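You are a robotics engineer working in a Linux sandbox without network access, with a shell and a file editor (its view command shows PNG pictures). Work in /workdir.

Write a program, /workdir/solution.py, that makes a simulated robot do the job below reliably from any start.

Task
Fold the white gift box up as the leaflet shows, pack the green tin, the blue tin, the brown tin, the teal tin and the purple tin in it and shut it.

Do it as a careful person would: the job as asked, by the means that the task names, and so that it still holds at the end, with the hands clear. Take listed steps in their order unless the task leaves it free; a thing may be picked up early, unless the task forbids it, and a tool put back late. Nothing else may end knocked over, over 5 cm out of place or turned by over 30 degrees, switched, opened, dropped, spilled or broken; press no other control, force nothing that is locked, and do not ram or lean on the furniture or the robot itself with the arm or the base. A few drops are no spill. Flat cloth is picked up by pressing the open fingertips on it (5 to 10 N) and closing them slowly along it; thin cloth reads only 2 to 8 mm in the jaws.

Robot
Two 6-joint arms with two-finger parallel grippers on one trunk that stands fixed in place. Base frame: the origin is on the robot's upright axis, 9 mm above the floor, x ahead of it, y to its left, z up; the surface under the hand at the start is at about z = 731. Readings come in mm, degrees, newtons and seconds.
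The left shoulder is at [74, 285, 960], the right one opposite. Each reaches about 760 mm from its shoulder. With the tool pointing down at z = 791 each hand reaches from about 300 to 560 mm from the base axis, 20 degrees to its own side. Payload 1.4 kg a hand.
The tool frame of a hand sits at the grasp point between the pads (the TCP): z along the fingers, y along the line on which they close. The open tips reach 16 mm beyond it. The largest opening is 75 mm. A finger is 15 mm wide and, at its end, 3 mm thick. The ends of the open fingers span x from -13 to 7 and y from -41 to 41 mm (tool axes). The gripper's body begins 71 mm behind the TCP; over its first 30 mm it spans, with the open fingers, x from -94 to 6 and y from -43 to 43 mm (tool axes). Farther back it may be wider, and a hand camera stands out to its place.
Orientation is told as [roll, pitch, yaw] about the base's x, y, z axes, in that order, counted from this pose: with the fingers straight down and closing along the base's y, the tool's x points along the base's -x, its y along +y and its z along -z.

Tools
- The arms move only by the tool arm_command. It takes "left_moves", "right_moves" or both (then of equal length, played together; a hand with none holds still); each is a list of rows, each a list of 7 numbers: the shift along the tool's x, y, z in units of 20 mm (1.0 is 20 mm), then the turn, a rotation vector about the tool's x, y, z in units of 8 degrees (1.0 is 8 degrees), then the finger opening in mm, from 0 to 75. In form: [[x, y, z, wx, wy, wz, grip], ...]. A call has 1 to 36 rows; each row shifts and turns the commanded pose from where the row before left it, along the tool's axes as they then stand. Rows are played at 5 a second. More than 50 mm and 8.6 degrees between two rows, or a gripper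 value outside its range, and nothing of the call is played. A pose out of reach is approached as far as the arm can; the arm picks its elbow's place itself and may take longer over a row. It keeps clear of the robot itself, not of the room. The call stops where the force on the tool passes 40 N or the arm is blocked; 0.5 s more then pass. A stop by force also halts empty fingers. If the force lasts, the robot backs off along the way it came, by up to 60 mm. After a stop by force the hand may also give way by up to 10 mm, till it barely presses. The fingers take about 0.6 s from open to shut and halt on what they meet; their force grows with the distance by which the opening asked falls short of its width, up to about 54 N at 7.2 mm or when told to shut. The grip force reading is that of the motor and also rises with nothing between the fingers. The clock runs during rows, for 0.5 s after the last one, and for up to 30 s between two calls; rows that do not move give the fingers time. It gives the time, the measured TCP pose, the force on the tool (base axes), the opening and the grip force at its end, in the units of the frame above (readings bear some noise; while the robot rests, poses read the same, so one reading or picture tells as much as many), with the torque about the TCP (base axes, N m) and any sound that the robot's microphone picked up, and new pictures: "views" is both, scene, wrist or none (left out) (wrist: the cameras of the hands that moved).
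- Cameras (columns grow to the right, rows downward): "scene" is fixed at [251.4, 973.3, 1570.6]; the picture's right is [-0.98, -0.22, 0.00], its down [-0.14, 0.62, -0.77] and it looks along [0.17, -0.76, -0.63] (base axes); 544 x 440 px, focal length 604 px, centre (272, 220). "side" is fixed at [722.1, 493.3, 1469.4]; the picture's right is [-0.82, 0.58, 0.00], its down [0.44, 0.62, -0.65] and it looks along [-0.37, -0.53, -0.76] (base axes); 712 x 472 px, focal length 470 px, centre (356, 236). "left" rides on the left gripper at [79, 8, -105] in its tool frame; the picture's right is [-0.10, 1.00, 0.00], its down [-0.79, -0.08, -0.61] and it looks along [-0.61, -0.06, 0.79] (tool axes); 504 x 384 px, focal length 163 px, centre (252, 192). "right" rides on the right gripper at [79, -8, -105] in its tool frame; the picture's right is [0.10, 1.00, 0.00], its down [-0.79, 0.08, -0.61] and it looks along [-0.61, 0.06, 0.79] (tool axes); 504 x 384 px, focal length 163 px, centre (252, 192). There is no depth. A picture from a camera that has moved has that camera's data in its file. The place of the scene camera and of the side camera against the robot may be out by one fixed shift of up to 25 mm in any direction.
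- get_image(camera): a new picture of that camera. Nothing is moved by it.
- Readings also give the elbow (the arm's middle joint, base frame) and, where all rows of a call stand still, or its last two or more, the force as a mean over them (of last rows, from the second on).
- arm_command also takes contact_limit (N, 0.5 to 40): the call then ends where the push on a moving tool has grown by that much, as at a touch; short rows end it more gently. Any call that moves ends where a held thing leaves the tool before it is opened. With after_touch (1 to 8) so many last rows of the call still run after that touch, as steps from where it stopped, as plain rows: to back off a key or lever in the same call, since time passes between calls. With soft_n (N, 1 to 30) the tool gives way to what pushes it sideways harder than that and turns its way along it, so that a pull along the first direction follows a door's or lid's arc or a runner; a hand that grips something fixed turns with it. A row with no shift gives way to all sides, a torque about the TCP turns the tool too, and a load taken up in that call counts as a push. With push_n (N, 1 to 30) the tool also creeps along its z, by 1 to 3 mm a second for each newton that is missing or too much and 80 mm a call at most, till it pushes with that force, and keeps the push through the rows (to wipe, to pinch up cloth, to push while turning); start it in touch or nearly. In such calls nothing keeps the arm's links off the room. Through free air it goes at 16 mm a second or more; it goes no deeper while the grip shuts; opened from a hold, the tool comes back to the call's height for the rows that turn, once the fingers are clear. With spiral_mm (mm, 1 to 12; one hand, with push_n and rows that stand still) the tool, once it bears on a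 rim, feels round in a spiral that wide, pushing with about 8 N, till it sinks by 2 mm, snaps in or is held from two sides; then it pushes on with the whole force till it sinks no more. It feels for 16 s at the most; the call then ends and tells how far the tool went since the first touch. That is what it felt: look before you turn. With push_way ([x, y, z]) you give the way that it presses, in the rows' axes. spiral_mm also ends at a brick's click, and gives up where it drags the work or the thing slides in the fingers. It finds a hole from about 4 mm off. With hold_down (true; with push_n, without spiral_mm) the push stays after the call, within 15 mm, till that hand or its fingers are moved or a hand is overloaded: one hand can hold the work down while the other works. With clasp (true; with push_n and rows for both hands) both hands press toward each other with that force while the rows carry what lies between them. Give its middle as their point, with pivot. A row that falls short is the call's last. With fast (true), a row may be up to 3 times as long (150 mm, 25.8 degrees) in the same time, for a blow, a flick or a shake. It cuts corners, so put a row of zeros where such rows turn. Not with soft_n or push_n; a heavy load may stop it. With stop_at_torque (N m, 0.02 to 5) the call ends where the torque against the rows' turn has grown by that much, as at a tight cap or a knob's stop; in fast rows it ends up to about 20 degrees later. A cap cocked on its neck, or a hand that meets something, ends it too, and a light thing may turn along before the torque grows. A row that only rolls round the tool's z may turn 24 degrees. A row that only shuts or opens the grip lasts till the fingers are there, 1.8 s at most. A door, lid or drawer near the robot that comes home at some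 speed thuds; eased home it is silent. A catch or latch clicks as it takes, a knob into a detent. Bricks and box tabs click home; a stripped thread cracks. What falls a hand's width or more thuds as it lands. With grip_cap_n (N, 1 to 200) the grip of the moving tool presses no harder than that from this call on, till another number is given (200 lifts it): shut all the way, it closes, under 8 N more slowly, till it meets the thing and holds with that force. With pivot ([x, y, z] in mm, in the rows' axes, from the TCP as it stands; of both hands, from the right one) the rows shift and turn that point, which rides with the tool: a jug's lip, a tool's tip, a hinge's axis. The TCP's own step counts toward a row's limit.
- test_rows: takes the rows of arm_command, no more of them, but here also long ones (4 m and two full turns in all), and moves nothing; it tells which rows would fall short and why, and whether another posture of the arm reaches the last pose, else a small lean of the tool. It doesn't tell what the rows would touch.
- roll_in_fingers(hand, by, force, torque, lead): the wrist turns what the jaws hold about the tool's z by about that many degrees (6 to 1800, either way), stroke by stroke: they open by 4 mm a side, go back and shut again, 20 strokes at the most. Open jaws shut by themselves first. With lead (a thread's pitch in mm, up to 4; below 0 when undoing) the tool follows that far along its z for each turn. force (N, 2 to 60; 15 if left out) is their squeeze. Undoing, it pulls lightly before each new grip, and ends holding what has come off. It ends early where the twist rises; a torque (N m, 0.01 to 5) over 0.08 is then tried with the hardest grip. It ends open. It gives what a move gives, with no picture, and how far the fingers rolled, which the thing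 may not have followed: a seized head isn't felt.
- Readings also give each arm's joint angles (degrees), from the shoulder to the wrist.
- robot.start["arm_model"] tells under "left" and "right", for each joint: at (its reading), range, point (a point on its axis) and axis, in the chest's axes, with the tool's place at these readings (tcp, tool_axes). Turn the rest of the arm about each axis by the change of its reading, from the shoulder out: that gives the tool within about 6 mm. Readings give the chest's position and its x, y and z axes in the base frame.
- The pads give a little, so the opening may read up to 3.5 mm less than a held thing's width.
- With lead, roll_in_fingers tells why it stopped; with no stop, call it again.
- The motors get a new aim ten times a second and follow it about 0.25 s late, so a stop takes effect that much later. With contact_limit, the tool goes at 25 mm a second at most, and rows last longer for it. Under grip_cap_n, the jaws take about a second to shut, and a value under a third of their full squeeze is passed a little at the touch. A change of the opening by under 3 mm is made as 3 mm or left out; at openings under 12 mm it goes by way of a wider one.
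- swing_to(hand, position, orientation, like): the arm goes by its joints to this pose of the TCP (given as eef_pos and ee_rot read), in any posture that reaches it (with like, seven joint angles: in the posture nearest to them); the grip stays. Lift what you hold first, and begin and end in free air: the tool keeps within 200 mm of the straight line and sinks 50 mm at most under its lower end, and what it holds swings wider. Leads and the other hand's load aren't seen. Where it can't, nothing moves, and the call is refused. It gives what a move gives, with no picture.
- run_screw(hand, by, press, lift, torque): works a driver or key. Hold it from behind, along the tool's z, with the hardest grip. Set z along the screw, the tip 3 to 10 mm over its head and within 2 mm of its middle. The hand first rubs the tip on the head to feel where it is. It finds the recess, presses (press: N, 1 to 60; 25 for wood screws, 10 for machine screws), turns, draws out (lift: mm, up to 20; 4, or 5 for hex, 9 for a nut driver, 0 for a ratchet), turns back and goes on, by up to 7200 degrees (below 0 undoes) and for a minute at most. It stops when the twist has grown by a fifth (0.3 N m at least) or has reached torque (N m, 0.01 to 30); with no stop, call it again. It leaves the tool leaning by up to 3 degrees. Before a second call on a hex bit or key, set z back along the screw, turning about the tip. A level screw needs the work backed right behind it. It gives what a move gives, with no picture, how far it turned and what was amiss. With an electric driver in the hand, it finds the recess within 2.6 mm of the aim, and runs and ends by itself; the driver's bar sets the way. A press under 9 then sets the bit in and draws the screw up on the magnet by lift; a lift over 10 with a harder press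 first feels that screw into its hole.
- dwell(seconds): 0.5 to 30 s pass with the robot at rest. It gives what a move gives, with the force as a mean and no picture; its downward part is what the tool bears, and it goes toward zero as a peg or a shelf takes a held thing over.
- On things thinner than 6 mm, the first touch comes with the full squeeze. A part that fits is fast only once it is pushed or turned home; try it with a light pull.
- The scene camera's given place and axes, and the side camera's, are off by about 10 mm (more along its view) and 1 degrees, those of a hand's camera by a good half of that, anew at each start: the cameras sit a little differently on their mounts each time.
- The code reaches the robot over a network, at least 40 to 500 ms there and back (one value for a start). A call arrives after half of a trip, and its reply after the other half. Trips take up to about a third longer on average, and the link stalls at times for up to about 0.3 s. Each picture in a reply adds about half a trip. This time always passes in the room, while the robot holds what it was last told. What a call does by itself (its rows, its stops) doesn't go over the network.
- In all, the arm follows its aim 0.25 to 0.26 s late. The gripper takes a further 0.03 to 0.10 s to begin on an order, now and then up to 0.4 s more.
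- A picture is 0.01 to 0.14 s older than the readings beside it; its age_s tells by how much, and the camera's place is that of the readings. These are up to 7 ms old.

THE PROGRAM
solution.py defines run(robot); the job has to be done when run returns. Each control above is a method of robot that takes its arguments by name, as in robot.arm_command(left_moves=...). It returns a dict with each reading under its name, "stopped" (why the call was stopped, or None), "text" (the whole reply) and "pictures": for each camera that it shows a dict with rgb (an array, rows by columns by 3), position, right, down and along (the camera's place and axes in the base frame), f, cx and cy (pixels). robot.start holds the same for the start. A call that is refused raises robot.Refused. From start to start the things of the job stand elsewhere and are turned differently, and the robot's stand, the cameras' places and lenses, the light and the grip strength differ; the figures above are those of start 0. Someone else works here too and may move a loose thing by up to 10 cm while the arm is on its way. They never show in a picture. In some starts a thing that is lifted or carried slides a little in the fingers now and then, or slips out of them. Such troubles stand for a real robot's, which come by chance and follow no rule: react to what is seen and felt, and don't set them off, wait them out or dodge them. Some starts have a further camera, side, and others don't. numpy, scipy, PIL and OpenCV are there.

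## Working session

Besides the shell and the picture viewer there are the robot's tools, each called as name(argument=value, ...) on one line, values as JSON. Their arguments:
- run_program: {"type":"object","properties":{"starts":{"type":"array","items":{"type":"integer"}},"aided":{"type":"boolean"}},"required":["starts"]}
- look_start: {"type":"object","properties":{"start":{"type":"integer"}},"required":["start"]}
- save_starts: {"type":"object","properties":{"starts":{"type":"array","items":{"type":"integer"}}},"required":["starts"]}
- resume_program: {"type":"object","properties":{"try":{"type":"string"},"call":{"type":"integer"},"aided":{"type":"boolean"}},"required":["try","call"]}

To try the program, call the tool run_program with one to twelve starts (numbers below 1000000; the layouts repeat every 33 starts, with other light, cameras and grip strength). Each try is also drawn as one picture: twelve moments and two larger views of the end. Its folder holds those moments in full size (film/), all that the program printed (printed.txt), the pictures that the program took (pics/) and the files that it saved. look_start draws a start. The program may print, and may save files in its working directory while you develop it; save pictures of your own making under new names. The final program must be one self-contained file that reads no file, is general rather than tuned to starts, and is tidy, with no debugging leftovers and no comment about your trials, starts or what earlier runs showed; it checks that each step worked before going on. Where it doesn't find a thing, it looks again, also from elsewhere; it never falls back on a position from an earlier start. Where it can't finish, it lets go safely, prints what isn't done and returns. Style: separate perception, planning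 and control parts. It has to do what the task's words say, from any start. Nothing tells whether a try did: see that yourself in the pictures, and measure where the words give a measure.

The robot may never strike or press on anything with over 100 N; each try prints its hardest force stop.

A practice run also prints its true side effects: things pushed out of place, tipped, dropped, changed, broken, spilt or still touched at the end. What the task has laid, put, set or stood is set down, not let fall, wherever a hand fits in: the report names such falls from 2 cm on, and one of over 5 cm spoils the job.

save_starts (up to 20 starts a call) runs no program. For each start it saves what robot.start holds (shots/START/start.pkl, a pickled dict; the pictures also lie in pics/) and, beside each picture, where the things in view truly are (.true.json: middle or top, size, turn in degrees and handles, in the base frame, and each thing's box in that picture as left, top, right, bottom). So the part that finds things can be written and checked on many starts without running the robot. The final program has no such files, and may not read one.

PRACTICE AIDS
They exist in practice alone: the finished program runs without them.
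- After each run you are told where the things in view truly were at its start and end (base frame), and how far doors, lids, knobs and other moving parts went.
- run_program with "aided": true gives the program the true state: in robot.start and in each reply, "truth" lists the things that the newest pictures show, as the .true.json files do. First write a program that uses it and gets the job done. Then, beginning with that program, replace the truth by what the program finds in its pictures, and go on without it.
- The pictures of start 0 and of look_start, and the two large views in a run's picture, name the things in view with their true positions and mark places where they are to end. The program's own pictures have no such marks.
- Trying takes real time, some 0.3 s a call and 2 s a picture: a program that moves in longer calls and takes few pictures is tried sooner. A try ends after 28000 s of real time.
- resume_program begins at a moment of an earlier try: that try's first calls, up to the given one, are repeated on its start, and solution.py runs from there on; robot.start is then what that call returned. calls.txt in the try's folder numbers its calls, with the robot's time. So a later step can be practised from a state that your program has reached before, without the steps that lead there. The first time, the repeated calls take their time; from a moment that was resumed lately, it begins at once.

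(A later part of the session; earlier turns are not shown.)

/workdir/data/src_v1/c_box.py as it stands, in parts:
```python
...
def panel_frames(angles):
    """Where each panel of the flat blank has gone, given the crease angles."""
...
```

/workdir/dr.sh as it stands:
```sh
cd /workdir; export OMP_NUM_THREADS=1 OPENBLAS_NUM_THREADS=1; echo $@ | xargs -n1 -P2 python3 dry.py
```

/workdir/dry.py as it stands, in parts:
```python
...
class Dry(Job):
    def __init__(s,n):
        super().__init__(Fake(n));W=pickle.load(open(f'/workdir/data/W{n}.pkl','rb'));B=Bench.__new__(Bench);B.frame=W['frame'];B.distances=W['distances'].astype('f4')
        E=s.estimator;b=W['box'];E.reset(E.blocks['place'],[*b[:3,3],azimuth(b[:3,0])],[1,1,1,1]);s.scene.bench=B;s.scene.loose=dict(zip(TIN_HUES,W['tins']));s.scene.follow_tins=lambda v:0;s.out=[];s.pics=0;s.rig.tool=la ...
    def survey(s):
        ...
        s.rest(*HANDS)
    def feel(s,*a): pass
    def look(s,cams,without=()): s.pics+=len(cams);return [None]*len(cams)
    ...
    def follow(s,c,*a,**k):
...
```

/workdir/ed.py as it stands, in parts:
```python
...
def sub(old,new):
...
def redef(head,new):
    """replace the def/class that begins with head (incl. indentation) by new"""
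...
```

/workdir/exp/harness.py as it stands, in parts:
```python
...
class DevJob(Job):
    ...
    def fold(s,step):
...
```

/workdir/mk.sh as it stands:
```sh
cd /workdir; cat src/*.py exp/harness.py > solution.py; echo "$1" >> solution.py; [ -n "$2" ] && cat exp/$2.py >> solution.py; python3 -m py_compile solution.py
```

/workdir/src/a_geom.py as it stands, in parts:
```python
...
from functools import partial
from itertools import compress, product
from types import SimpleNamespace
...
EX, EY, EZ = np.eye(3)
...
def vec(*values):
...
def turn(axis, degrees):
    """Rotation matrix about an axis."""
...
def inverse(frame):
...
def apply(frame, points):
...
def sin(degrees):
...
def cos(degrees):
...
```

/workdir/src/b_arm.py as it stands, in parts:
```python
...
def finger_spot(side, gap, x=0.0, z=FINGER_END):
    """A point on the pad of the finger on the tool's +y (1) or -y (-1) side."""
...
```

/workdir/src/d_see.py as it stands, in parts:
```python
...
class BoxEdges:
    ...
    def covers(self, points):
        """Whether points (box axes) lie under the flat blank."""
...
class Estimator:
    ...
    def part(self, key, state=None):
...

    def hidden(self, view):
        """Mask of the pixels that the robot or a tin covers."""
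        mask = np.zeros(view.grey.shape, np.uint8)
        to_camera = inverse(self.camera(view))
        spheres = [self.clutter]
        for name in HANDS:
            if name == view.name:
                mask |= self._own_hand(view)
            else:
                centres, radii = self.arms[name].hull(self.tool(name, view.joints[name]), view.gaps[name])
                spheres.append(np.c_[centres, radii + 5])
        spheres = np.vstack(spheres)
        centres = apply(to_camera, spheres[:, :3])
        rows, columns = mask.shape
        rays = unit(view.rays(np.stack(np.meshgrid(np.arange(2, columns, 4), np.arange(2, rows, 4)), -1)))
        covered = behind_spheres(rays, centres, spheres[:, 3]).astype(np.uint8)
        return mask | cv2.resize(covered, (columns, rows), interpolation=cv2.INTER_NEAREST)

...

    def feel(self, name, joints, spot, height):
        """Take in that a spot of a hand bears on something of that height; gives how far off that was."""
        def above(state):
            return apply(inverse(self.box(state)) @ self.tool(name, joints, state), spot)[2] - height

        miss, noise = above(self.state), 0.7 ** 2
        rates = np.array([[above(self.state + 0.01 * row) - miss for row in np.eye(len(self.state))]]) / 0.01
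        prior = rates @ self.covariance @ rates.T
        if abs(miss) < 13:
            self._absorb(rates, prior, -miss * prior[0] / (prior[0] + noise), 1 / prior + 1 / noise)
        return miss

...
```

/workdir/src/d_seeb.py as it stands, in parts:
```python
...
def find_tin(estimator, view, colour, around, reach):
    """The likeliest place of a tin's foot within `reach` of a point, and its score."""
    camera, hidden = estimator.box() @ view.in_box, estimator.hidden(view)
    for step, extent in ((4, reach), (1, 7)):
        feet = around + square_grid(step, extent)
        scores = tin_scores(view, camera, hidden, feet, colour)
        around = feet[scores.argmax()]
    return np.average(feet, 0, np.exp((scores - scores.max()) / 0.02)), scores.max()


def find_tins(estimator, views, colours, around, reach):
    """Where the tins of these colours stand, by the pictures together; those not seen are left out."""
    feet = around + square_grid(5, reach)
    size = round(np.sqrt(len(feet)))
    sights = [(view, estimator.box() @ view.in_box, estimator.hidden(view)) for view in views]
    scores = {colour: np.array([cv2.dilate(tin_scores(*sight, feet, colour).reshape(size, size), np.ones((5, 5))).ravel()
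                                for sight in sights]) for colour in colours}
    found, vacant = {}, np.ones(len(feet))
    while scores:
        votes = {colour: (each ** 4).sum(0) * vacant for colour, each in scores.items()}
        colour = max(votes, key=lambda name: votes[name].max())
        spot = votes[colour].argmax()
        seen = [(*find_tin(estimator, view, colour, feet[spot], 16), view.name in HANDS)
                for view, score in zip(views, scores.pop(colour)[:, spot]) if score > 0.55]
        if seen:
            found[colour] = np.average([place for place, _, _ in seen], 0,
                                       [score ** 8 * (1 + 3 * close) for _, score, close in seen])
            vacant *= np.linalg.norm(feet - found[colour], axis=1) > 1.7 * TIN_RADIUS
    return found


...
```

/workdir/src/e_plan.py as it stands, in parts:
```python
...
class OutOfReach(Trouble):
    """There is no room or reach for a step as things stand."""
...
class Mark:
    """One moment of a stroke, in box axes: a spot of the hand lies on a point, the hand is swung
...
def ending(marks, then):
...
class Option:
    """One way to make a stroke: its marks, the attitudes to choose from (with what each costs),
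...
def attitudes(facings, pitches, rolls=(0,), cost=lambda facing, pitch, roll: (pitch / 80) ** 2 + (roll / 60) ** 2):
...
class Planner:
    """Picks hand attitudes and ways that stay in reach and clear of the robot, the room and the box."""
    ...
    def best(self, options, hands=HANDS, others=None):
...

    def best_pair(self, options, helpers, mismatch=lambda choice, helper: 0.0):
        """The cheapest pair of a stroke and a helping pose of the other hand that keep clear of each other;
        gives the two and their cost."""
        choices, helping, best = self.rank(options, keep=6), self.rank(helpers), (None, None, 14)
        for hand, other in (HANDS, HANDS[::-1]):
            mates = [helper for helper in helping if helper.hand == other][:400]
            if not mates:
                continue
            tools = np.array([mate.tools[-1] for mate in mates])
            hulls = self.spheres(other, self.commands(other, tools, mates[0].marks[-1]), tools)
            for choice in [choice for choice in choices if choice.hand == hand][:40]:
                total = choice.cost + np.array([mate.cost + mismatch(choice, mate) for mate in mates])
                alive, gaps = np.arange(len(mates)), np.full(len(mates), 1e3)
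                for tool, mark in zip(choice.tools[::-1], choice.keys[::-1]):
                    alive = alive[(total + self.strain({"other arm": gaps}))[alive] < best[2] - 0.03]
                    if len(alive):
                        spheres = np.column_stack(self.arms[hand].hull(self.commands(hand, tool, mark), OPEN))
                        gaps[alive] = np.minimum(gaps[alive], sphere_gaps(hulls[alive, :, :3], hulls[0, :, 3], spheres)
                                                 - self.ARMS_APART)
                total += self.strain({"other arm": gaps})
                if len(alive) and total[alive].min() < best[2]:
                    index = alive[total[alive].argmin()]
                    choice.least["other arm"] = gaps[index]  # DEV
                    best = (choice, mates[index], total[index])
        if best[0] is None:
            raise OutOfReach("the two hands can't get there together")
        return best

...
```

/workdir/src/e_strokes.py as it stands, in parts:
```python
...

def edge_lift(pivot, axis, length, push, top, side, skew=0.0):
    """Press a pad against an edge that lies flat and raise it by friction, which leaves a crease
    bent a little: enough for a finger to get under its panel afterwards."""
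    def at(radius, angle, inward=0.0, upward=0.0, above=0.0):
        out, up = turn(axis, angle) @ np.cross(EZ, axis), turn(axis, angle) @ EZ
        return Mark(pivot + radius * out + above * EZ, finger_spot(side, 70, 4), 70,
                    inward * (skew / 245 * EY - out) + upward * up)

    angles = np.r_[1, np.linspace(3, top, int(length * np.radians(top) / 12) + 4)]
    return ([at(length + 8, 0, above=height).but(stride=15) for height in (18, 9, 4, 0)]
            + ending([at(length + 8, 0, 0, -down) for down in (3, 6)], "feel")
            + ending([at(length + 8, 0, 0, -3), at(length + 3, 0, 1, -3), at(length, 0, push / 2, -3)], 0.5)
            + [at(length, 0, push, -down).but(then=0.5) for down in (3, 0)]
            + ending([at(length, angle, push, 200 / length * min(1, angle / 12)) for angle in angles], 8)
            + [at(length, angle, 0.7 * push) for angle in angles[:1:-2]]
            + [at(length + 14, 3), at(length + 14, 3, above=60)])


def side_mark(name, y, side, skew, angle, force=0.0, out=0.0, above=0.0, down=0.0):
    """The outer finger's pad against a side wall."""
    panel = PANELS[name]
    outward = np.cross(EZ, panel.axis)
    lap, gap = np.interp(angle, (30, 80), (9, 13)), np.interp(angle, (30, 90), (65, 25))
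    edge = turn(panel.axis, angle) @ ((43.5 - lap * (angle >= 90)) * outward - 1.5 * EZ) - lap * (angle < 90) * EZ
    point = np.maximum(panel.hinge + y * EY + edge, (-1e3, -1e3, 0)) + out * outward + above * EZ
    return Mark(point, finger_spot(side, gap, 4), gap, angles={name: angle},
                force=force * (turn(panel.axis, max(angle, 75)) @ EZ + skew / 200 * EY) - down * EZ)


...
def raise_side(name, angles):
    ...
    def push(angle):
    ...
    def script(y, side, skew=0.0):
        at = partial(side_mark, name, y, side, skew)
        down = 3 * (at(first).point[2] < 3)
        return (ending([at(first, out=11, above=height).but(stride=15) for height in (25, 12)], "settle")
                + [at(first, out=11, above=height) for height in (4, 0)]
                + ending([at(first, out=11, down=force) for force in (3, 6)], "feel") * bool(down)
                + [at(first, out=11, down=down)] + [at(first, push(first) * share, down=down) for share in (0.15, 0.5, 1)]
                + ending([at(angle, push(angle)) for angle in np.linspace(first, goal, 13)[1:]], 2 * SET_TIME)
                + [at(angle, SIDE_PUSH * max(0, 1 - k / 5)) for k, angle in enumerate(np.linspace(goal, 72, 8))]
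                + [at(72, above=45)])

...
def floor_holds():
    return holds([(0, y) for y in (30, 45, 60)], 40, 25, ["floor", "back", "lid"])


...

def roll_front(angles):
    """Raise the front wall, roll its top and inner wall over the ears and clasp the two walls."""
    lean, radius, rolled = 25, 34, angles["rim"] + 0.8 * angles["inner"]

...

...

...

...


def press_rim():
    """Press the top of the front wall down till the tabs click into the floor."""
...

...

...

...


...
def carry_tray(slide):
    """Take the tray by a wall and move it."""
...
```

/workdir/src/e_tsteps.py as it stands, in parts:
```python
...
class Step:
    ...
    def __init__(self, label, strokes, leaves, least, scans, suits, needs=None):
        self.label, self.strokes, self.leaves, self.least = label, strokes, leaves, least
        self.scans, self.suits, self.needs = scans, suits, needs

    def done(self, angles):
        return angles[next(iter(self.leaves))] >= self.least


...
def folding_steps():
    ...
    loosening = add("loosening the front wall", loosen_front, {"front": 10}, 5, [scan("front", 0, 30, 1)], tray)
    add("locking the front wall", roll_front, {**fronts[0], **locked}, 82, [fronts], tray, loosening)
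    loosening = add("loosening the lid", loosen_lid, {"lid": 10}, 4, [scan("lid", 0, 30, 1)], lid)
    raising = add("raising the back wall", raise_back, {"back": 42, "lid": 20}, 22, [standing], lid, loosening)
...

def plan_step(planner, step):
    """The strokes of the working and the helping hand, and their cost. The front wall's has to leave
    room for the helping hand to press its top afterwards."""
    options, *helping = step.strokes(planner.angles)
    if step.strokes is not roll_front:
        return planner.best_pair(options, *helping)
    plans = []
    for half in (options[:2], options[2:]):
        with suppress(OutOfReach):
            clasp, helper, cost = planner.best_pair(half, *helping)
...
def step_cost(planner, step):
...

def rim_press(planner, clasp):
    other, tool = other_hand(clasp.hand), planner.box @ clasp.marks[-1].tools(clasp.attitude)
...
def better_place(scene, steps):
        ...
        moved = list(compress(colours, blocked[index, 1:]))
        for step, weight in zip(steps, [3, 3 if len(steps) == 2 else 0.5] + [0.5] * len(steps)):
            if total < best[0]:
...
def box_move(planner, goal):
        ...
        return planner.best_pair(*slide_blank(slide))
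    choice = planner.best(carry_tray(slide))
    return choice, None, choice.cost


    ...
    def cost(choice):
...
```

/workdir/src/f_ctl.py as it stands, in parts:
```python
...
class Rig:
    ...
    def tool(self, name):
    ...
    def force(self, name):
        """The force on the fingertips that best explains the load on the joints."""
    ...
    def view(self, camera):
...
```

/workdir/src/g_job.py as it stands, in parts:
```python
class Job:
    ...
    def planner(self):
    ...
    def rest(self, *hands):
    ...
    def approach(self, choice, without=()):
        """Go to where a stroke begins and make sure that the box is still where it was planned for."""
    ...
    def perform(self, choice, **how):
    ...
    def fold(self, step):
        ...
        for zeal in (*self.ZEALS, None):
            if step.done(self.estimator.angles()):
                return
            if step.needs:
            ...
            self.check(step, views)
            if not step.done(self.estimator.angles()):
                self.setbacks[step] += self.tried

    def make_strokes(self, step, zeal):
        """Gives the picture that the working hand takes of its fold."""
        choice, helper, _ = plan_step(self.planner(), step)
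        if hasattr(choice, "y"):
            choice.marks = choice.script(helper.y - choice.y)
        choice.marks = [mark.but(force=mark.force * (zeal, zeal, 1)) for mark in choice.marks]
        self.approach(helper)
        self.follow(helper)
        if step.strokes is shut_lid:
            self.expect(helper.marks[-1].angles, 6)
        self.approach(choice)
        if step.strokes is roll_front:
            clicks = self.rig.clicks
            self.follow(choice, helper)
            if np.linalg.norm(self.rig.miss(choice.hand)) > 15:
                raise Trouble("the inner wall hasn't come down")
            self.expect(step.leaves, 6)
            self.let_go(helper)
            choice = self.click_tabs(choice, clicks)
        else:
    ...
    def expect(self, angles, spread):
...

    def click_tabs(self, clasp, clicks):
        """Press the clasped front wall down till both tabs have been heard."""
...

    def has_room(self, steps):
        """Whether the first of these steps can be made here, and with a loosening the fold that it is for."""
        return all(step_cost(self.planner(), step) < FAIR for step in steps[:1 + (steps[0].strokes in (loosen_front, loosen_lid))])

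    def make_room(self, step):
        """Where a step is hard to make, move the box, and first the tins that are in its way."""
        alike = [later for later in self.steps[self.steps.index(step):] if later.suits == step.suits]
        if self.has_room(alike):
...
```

```bash
cd /workdir && cat > /tmp/e.py <<'E'
exec(open('/workdir/ed.py').read())
redef("def edge_lift",'''
def landing(at):
    """Come down beside an edge and feel for the bench; `at` gives the mark for a height and a downward force."""
    return ([at(12, 0).but(stride=15, then="settle"), at(5, 0), at(0, 0), at(0, 3), at(0, 6).but(then="feel"), at(0, 3)])


def edge_lift(pivot, axis, length, push, top, side, skew=0.0):
    """Press a pad against an edge that lies flat and raise it by friction, which leaves a crease
    bent a little: enough for a finger to get under its panel afterwards."""
    def at(radius, angle, inward=0.0, upward=0.0, above=0.0):
        out, up = turn(axis, angle) @ np.cross(EZ, axis), turn(axis, angle) @ EZ
        return Mark(pivot + radius * out + above * EZ, finger_spot(side, 70, 6), 70,
                    inward * (skew / 245 * EY - out) + upward * up)

    angles = np.r_[1, np.linspace(3, top, int(length * np.radians(top) / 12) + 4)]
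    return (landing(lambda above, down: at(length + 14, 0, 0, -down, above))
            + [at(length + 6, 0, 1, -3), at(length, 0, push / 2, -3)]
            + [at(length, 0, push, -down) for down in (3, 3, 3, 2.5, 2, 1.5, 1, 0.5, 0, 0)]
            + ending([at(length, angle, push, 200 / length * min(1, angle / 12)) for angle in angles], SET_TIME)
            + [at(length, angle, 0.7 * push) for angle in angles[:1:-2]]
            + [at(length + 14, 3), at(length + 14, 3, above=60)])
''')
sub("return Mark(point, finger_spot(side, gap, 4), gap, angles={name: angle},","return Mark(point, finger_spot(side, gap, 6), gap, angles={name: angle},")
sub('''        return (ending([at(first, out=11, above=height).but(stride=15) for height in (25, 12)], "settle")
                + [at(first, out=11, above=height) for height in (4, 0)]
                + ending([at(first, out=11, down=force) for force in (3, 6)], "feel") * bool(down)
                + [at(first, out=11, down=down)] + [at(first, push(first) * share, down=down) for share in (0.15, 0.5, 1)]
''','''        return (landing(partial(at, first, 0, 14))[:6 if down else 3]
                + [at(first, push(first) * share, down=down) for share in (0.15, 0.5, 1)]
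''')
sub("down = 3 * (at(first).point[2] < 3)","down = 1.5 * (at(first).point[2] < 2)")
sub("for y in (30, 45, 60)], 40, 25,","for y in (15, 30, 45, 60)], 40, 22,")
redef("def roll_front",'''
def hem_mark(x, side, front, rim, inner, force=(0, 0), gap=0.0, lean=25, shift=(0, 0), **more):
    """The inner fingertip on the outside of the inner wall, near the end of a tab."""
    angles = dict(front=front, rim=rim, inner=inner)
    point = apply(panel_frames(angles)["inner"], (x, -179, 0)) + (0, *shift)
    return Mark(point, finger_spot(side, gap + CARD, 4), gap, (0, *force), swing=turn(EX, lean), angles=angles, stride=8, **more)


def hem_options(script):
    return [Option(script(partial(hem_mark, x, side)), attitudes([facing], (0, 10, 20, 32), cost=lambda _, pitch, __: (pitch / 60) ** 2),
                   hover=110) for x in (-50, 50) for facing, side in ((0, 1), (180, -1))], floor_holds()


def raise_front(angles):
    """Scoop the loosened front wall up, stand it against the ears and bend its top in."""
    def script(at):
        def behind(front, out=3, force=(2.5, 0)):
            mark = at(front, angles["rim"], angles["inner"], force, shift=(-out, -6 * cos(front) - 3))
            return mark.but(point=np.maximum(mark.point, (-1e3, -1e3, 1.5)), stride=15)

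        outside = behind(angles["front"], 28)
        return (landing(lambda above, down: outside.but(point=outside.point * (1, 1, 0) + above * EZ, force=-down * EZ))
                + [behind(angles["front"], out, (0, 0)) for out in (28, 28, 14, 3)]
                + [behind(front) for front in np.linspace(angles["front"] + 10, 80, 6)]
                + ending([at(91, rim, 10, (6 * cos(rim + 25), -6 * sin(rim + 25))) for rim in (15, 25, 35, 45, 52)], SET_TIME)
                + [at(80, 50, 6, (1, -2)), at(62, 40, 3), at(54, 37, 3, shift=(-15, 0)), at(54, 37, 3, shift=(-15, 35))])

    return hem_options(script)


def roll_front(angles):
    """Roll the wall's top and the inner wall over the ears, clasp the two walls and draw the tabs down into their slots.
    The wall is kept short of upright till its top holds the ears down, or it would push them under the inner wall."""
    first = vec(angles["front"], angles["rim"], angles["inner"])

    def script(at):
        def clasp(height, gap, down=0.0):
            return at(90, 90, 90, (1, -down), gap, 0).but(point=vec(at(0, 0, 0).point[0], gap - HALF_DEPTH, height), stride=5)

        bent = np.maximum(first, (80, 58, 10))
        marks = [at(*first, shift=(-14, 3)).but(then="settle")]
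        marks += [at(*first + share * (bent - first), share * vec(1.2, -4.5), 30 * share) for share in np.linspace(0, 1, 5)]
        marks += [at(83, 75, 13, (0, -7), 48), at(85, 88, 14, (-0.5, -8), 60).but(then=1), at(90, 88, 14, (1.5, -8), 60)]
        marks += [at(90, 85, inner, (1.5, -down), gap, lean) for inner, down, gap, lean in
                  ((25, 10, 54, 20), (35, 11, 48, 14), (45, 11, 43, 8), (55, 9, 39, 3))]
        marks += [clasp(14, gap, down) for gap, down in ((36, 6), (36, 4), (29, 2), (23, 1), (18, 1), (13, 1), (9, 1), (9, 1))]
        marks += ending([clasp(12, 9, down) for down in np.linspace(3, 24, 8)], SET_TIME)
        return marks + [clasp(12, 9, down) for down in (16, 8, 2)] + [clasp(12, 9).but(gap=36), clasp(100, 9).but(gap=36, stride=20)]

    return hem_options(script)
''')
redef("def press_rim",'''
def press_rim(_):
    """Press the top of the front wall down, with the fingertips lying across it, till the tabs click into the floor."""
    turns, costs = attitudes((-120, -105, -90, -75, -60, 60, 75, 90, 105, 120), [0], cost=lambda facing, *_: cos(facing) ** 2)
    poses = np.concatenate([turn(EY, -lean) @ turns for lean in (0, 12, 24)]), np.r_[costs, costs + 0.3, costs + 0.9]

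    def script(x):
        def at(height, force=0.0):
            return Mark((x, -91.5, height), TIPS, 0, force * vec(0, 0.04, -1), stride=4 if height < 50 else 20)

        return ([at(62).but(then="settle")] + ending([at(47, force) for force in np.arange(0, 30.1, 1.5)], 3)
                + [at(47, force) for force in (24, 18, 12, 6, 0)] + [at(100)])

    return [Option(script(x), poses, hover=90) for x in (-50, 0, 50)],
''')
redef("def plan_step",'''
def plan_step(planner, step):
    """The strokes of the working hand and of the helping one, if any, and their cost."""
    lid = apply(planner.box, np.vstack([PANELS["wing-"].outline, PANELS["flap"].outline]))
    if planner.angles["back"] < 20 and lid[:, 0].min() < Planner.TRUNK[0][1][0] + 10:
        raise OutOfReach("the lid lies under the robot's chest")
    options, *helping = step.strokes(planner.angles)
    return planner.best_pair(options, *helping) if helping else planner.best_alone(options)
''')
redef("def rim_press","")
sub('''    choice = planner.best(carry_tray(slide))
    return choice, None, choice.cost
''','''    return planner.best_alone(carry_tray(slide))
''')
sub('''    def best_pair(self''','''    def best_alone(self, options):
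        choice = self.best(options)
        return choice, None, choice.cost

    def best_pair(self''')
sub('''    add("locking the front wall", roll_front, {**fronts[0], **locked}, 82, [fronts], tray, loosening)
''','''    raising = add("raising the front wall", raise_front, dict(front=54, rim=35, inner=3), 38, [fronts], tray, loosening)
    rolling = add("rolling the front wall over", roll_front, {**fronts[0], **locked}, 82, [fronts], tray, raising)
    add("pressing the tabs home", press_rim, {**fronts[0], **locked}, 82, [fronts], tray, rolling).clicks = 2
''')
sub("self.scans, self.suits, self.needs = scans, suits, needs","self.scans, self.suits, self.needs, self.clicks = scans, suits, needs, 0")
sub('''    def done(self, angles):
        return angles[next(iter(self.leaves))] >= self.least''','''    def done(self, angles, clicks):
        return angles[next(iter(self.leaves))] >= self.least and clicks >= self.clicks''')
sub('''            if step.done(self.estimator.angles()):
''','''            if self.done(step):
''')
sub('''            if not step.done(self.estimator.angles()):
                self.setbacks[step] += self.tried
''','''            if not self.done(step):
                self.setbacks[step] += self.tried

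    def done(self, step):
        return step.done(self.estimator.angles(), self.rig.clicks)
''')
redef("    def make_strokes",'''
    def make_strokes(self, step, zeal):
        """Gives the picture that the working hand takes of its fold."""
        choice, helper, _ = plan_step(self.planner(), step)
        if hasattr(choice, "y"):
            choice.marks = choice.script(helper.y - choice.y)
        choice.marks = [mark.but(force=mark.force * (zeal, zeal, 1)) for mark in choice.marks]
        if helper:
            self.approach(helper)
            self.follow(helper)
        if step.strokes is shut_lid:
            self.expect(helper.marks[-1].angles, 6)
        self.approach(choice)
        self.perform(choice, helper=helper)
        self.expect(step.leaves, 6)
        views = self.look([choice.hand], step.scans[0][0])
        self.rest(choice.hand)
        return views
''')
redef("    def click_tabs","")
redef("    def has_room",'''
    def has_room(self, steps):
        """Whether the first of these steps can be made here, and with it those that work on the same part."""
        together = {loosen_front: 3, raise_front: 2, loosen_lid: 2}.get(steps[0].strokes, 1)
        angles = accumulate([step.leaves for step in steps], lambda bent, more: {**bent, **more}, initial=self.estimator.angles())
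        return all(step_cost(Planner(self.scene, angles=bent), step) < FAIR for step, bent in zip(steps[:together], angles))
''')
sub("from itertools import compress, product","from itertools import accumulate, compress, product")
sub("[3, 3 if len(steps) == 2 else 0.5] + [0.5] * len(steps)","[3] + [2 if len(steps) <= 4 else 0.5] * len(steps)")
sub('''    def feel(self, name, joints, spot, height):
        """Take in that a spot of a hand bears on something of that height; gives how far off that was."""
        def above(state):
            return apply(inverse(self.box(state)) @ self.tool(name, joints, state), spot)[2] - height
''','''    def feel(self, name, joints, spot, height):
        """Take in that the fingertip at a spot of a hand bears on something of that height; gives how far off that was."""
        corners = [(x, spot[1] + y, FINGER_END) for x in (-7.5, 7.5) for y in (-2, 2)]

        def above(state):
            return apply(inverse(self.box(state)) @ self.tool(name, joints, state), corners)[:, 2].min() - height
''')
sub('''    def hidden(self, view):
        """Mask of the pixels that the robot or a tin covers."""''','''    def hidden(self, view, by_tins=True):
        """Mask of the pixels that the robot or a tin covers."""''')
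sub("spheres = [self.clutter]\n","spheres = [self.clutter] * by_tins\n")
sub("camera, hidden = estimator.box() @ view.in_box, estimator.hidden(view)","camera, hidden = estimator.box() @ view.in_box, estimator.hidden(view, False)")
sub("estimator.box() @ view.in_box, estimator.hidden(view)) for view","estimator.box() @ view.in_box, estimator.hidden(view, False)) for view")
E
python3 /tmp/e.py; sed -i "s/s.out=\[\];s.pics=0;/s.out=[];s.pics=0;/; s/    def feel(s,\*a): pass/    def feel(s,*a): pass\n    def make_strokes(s,step,z): r=super().make_strokes(step,z);s.rig.clicks+=step.clicks;return r/" dry.py; ./dr.sh 5 1;  ./mk.sh "RESUME=('071_start5',10)"
```

```text
5 OK 59s [fol wing+>[398  22  38]] drag[ 559 -163] [shu lid>[398  22  -2]]
1 OK 80s [fol front ear->[399  73   7]] [loo lid>[399  23  -9]] [fol wing+>[399  23  39]] [shu lid>[399  23  -1]]
```

```bash
cd /workdir && ls && wc -l src/* && cat mk.sh show.sh dr.sh && cat exp/harness.py
```

```text
__pycache__
crop.py
data
dev.py
dr.sh
dry.py
ed.py
exp
last.sh
mk.sh
mont.py
mx.py
ov.py
pics
qd.py
runs
shots
show.sh
smoke.py
solution.py
src
start0
t_blk.py
t_col.py
t_dbg.py
t_feas.py
t_find.py
t_map.py
t_tin.py
t_tinr.py
top.py
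tr.py
ts.py
v
vw.py
   117 src/a_geom.py
   158 src/b_arm.py
    65 src/c_box.py
   448 src/d_see.py
   104 src/d_seeb.py
    63 src/d_seec.py
   279 src/e_plan.py
   401 src/e_strokes.py
   221 src/e_tsteps.py
   127 src/f_ctl.py
   270 src/g_job.py
  2253 total
cd /workdir; cat src/*.py exp/harness.py > solution.py; echo "$1" >> solution.py; [ -n "$2" ] && cat exp/$2.py >> solution.py; python3 -m py_compile solution.py
for r in $(ls -d /workdir/runs/* | sort | tail -${1:-1}); do echo "== ${r##*/}"; grep -v '^ *\.\?$' $r/printed.txt | tr '\n' '~' | sed 's/~  *\([^ ]\)/ |\1/g; s/  */ /g' | tr '~' '\n' | tail -${2:-60} | cut -c1-${3:-900}; done
cd /workdir; export OMP_NUM_THREADS=1 OPENBLAS_NUM_THREADS=1; echo $@ | xargs -n1 -P2 python3 dry.py


import time,pickle,traceback,copy
RESUME=None;UNTIL=99;AID=True
np.set_printoptions(suppress=True,precision=1,linewidth=200)
TN={'left side':'side-','right side':'side+','left front ear':'front ear-','right front ear':'front ear+','left back ear':'back ear-','right back ear':'back ear+','front wall':'front','wall top':'rim','inner wall':'inner','back wall':'back','lid':'lid','left lid wing':'wing-','right lid wing':'wing+','lid flap':'flap'}
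def f0(v): return '['+' '.join(f'{x:.0f}' for x in v)+']'
def fpr(c):
    e=Rotation.from_matrix(c.marks[-1].swing@c.attitude@np.diag([-1.,1,-1])).as_euler('ZXY',degrees=True)
    return f'{c.hand[0]}{f0(c.marks[0].point[:2])}({e[0]:.0f},{-e[2]:.0f},{e[1]:.0f})'+''.join(f' {k}={v:.0f}' for k,v in c.least.items() if v<1)
class Spy:
    def __init__(s,robot):
        s.r=robot;s.start=robot.start;s.Refused=robot.Refused;s.n=0;s.calls=[];s.ang={};s.tins=[];s.place=None;s.take(robot.start)
    def take(s,r):
        if r.get('truth'): s.tins=[t['centre'] for t in r['truth'] if t['name']=='tin']
        for t in r.get('truth',[]):
            if t['name']=='white gift box': s.place=vec(*t['centre'][:2],t['foot_top_z'][0],t['yaw']);s.tilt=t['tilt']
            elif 'now' in t and t['name'][15:] in TN: s.ang[TN[t['name'][15:]]]=t['now']
    def __getattr__(s,k):
        def f(**kw):
            if k=='test_rows':
                r=s.r.test_rows(**kw);s.n+=1;s.tr=r['text'];return r
            r=getattr(s.r,k)(**kw);s.n+=1;s.take(r);s.calls.append((s.n,k,kw,{a:b for a,b in r.items() if a!='pictures'}))
            extra=[l for l in r['text'].split('\n') if not l.startswith(('stops so','left_','right_','time_s','chest','left joints allow','right joints allow','taken')) and 'so far' not in l]
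            if extra: print('   !!',s.n,[e.replace('hand out of reach, approached as far as the arm can','OOR')[:110] for e in extra])
            return r
        return f
class Stop(Exception): pass
def pack_view(v): return dict(name=v.name,png=cv2.imencode('.png',v.rgb)[1],pic={k:x for k,x in v.picture.items() if k!='rgb'},joints=v.joints,gaps=v.gaps,**v.dev)
_vi=View.__init__
def _vinit(s,name,picture,*a): _vi(s,name,picture,*a);s.picture=picture
View.__init__=_vinit
class DevJob(Job):
    def __init__(s,robot):
        s.spy=Spy(robot);s.ck=ck=RESUME and pickle.load(open('/workdir/runs/%s/%s.ck'%RESUME,'rb'));s.views=[];s.checks=[]
        if ck: s.spy.start=ck['start'];vars(s.spy).update(ck['spy'])
        super().__init__(s.spy);E=s.estimator;view=s.rig.view;s.at=ck['at'] if ck else -1
        def spied(camera):
            v=view(camera);v.dev=dict(n=s.spy.n,ang=dict(s.spy.ang),place=s.spy.place,tins=s.spy.tins,state=E.state.copy(),cov=E.covariance.astype('f4'),loose=dict(s.scene.loose),packed=dict(s.scene.packed),doing=s.doing,k=len(s.views));s.views.append(pack_view(v));return v
        s.rig.view=spied
        if ck:
            E.state,E.covariance=ck['E'];vars(s.rig).update(ck['rig']);s.rig.aim={h:Aim(**a) for h,a in ck['aim'].items()}
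            B=s.scene.bench=Bench.__new__(Bench);B.frame=ck['frame'];B.distances=ck['dist'].astype('f4');s.scene.loose,s.scene.packed=ck['tins'];vars(s).update(ck.get('job',{}))
    def save(s,at):
        if at>UNTIL: raise Stop
        E=s.estimator;B=s.scene.bench
        pickle.dump(dict(at=at,start=dict(s.spy.start),spy={k:getattr(s.spy,k) for k in ('n','ang','place','tins')},E=(E.state,E.covariance),aim={h:vars(a) for h,a in s.rig.aim.items()},
            rig={k:v for k,v in vars(s.rig).items() if k not in ('robot','arms','estimator','aim','view')},frame=B.frame,dist=np.minimum(B.distances,255).round().astype('u1'),tins=(s.scene.loose,s.scene.packed),job={k:getattr(s,k) for k in ('locked',) if hasattr(s,k)}),open(f'{at}.ck','wb'))
    def report(s,tag,names=()):
        E=s.estimator;a=E.angles();t=s.spy.ang
        print(f'  {tag} #{s.spy.n} box{f0(E.part("place"))}'+(f' err{f0(E.part("place")-s.spy.place)}' if s.spy.place is not None else ''),*[f'{k}={a[k]:.0f}/{t.get(k,np.nan):.0f}' for k in a if k in names or abs(a[k]-t.get(k,a[k]))>7])
    def tins(s):
        T=np.array(s.spy.tins).reshape(-1,3);print('  tins',*[f'{c[:2]}{f0(p[:2])}'+(f'e{np.linalg.norm((T-p)[:,:2],axis=1).min():.0f}' if len(T) else '') for c,p in s.scene.loose.items()])
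    def survey(s):
        if not s.ck: super().survey();s.report('survey');s.tins()
    def fold(s,step):
        if s.deep: return super().fold(step)
        at=s.steps.index(step);at+=at==len(s.steps)-1
        if at>=s.at: s.save(at);print(f'{at} {step.label} #{s.spy.n}');s.deep=1;super().fold(step);s.deep=0
    deep=0
    def pack(s):
        at=len(s.steps)-1
        if at>=s.at: s.save(at);print(f'{at} pack #{s.spy.n}');s.tins();super().pack()
    def check(s,step,*a):
        r=super().check(step,*a);s.report('check',step.leaves)
        for k,v in s.spy.ang.items():
            if AID and abs(s.estimator.angles()[k]-v)>12: s.estimator.expect_angle(k,v,3)
        return r
    def follow(s,c,*a,**k):
        n=s.spy.n;FEEL.clear()
        try: super().follow(c,*a,**k)
        finally: print('   ',fpr(c),f'#{n}',f0(c.goal) if hasattr(c,'goal') else '',*FEEL)
    def make_room(s,step):
        b=s.estimator.box();super().make_room(step)
        if not np.allclose(b,s.estimator.box()): s.report('moved')
_fe=Estimator.feel
def _feel(s,*a):
    m=_fe(s,*a);FEEL.append(f'{m:.1f}');return m
FEEL=[];Estimator.feel=_feel
_bp=better_place
def better_place(*a):
    r=_bp(*a);print('  goal',f0([*r[0][:2,3],azimuth(r[0][:3,0])]),r[1]);return r
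_run=run
def run(robot):
    global Job
    jobs=[];t=time.time();c=time.process_time()
    def Job(r): jobs.append(DevJob(r));return jobs[0]
    try: _run(robot)
    except Stop: pass
    except Exception: print(traceback.format_exc()[-900:])
    j=jobs[0];print(f'END {time.time()-t:.0f}s cpu {time.process_time()-c:.0f}s calls {j.spy.n} views {len(j.views)}',vars(j.spy).get('tr','')[:50])
    pickle.dump(j.spy.calls,open('calls.pkl','wb'));pickle.dump((dict(j.spy.start),j.views),open('views.pkl','wb'));print(' '*3100+'.')
```

resume_program(try="071_start5", call=336, aided=true)

```text
start 5: the program ran to its end; ended at 1479 s after 492 calls; force stops 0; side effects: none; picture: runs/075_start5/film.png
truly, at the start (base frame, mm): white gift box middle [378.0, 47.0, 739.0], turned -2.0 degrees; tin middle [264.0, -175.0, 750.0], turned 125.0 degrees; white gift box inside top [378.0, 49.0, 740.0], turned -2.0 degrees; tin middle [385.0, -234.0, 750.0], turned 14.0 degrees; tin middle [685.0, -129.0, 750.0], turned 140.0 degrees; tin middle [490.0, -208.0, 750.0], turned -169.0 degrees; tin middle [610.0, -216.0, 750.0], turned -102.0 degrees; white gift box left side middle [265.0, 51.0, 739.0], turned to 0.0 degrees (shut 90.0, open 0.0); white gift box left front ear middle [262.0, -69.0, 739.0], turned to 0.0 degrees (shut 90.0, open 0.0); white gift box left back ear middle [269.0, 169.0, 739.0], turned to 0.0 degrees (shut 90.0, open 0.0); white gift box front wall middle [375.0, -71.0, 739.0], turned to -0.0 degrees (shut 90.0, open 0.0); white gift box inner wall middle [373.0, -120.0, 739.0], turned to 0.0 degrees (shut 90.0, open 0.0); white gift box wall top middle [374.0, -96.0, 739.0], turned to 0.0 degrees (shut 90.0, open 0.0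); white gift box back wall middle [382.0, 166.0, 739.0], turned to -0.0 degrees (shut 90.0, open 0.0); white gift box right side middle [491.0, 44.0, 739.0], turned to 0.0 degrees (shut 90.0, open 0.0); driftwood stick middle [289.0, -392.0, 746.0], turned -97.0 degrees
truly, at the end (base frame, mm): white gift box middle [399.0, 43.0, 739.0], turned 3.0 degrees; tin middle [354.0, -4.0, 753.0], turned 125.0 degrees; white gift box inside top [399.0, 45.0, 740.0], turned 3.0 degrees; tin middle [347.0, 90.0, 753.0], turned 14.0 degrees; tin middle [685.0, -129.0, 750.0], turned 140.0 degrees; tin middle [441.0, 1.0, 753.0], turned -170.0 degrees; tin middle [610.0, -216.0, 750.0], turned -102.0 degrees; white gift box lid flap middle [386.0, 265.0, 933.0], turned to 65.6 degrees (shut 90.0, open 0.0); white gift box lid middle [388.0, 223.0, 843.0], turned to 15.5 degrees (shut 90.0, open 0.0); white gift box right lid wing middle [475.0, 216.0, 855.0], turned to 92.8 degrees (shut 90.0, open 0.0); white gift box left lid wing middle [299.0, 206.0, 854.0], turned to 78.7 degrees (shut 90.0, open 0.0); driftwood stick middle [289.0, -392.0, 746.0], turned -97.0 degrees; driftwood stick middle [347.0, -411.0, 746.0], turned -96.0 degrees; driftwood stick middle [409.0, -390.0, 746.0], turned -92.0 degrees; driftwood stick middle [467.0, -428.0, 746.0], turned -100.0 degrees; white gift box back wall middle [392.0, 156.0, 753.0], turned to 40.7 degrees (shut 90.0, open 0.0)
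truly, parts that move: white gift box left side turns from 90 (shut) to 0 (open) degrees: 0 at the start, 0 to 138.3 on the way, 89.3 at the end; white gift box left front ear turns from 90 (shut) to 0 (open) degrees: 0 at the start, -8.3 to 137.7 on the way, 89.5 at the end; white gift box left back ear turns from 90 (shut) to 0 (open) degrees: 0 at the start, -8.2 to 137.3 on the way, 85 at the end; white gift box front wall turns from 90 (shut) to 0 (open) degrees: -0 at the start, -0 to 95.8 on the way, 89.3 at the end; white gift box inner wall turns from 90 (shut) to 0 (open) degrees: 0 at the start, -1.2 to 108.9 on the way, 90.3 at the end; white gift box wall top turns from 90 (shut) to 0 (open) degrees: 0 at the start, -1.5 to 88.9 on the way, 88.8 at the end; white gift box back wall turns from 90 (shut) to 0 (open) degrees: -0 at the start, -0.1 to 90.6 on the way, 40.7 at the end; white gift box right side turns from 90 (shut) to 0 (open) degrees: 0 at the start, 0 to 137.5 on the way, 89 at the end
                                                                                                                                                                                                                                                                                                                                                                                                                                                                                                                                                                                                                                                                                                                                                                                                                                                                                                                                                                                                                                                                                                                                                                                                                                                                                                                                                                                                                           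                                                                                                                                                                                                                                                                                                                                                                                                                                                                                                                                                                                                                                                                                                                                                                                                                                                                                                                                                                                                                                                                                                                                                                       .
```

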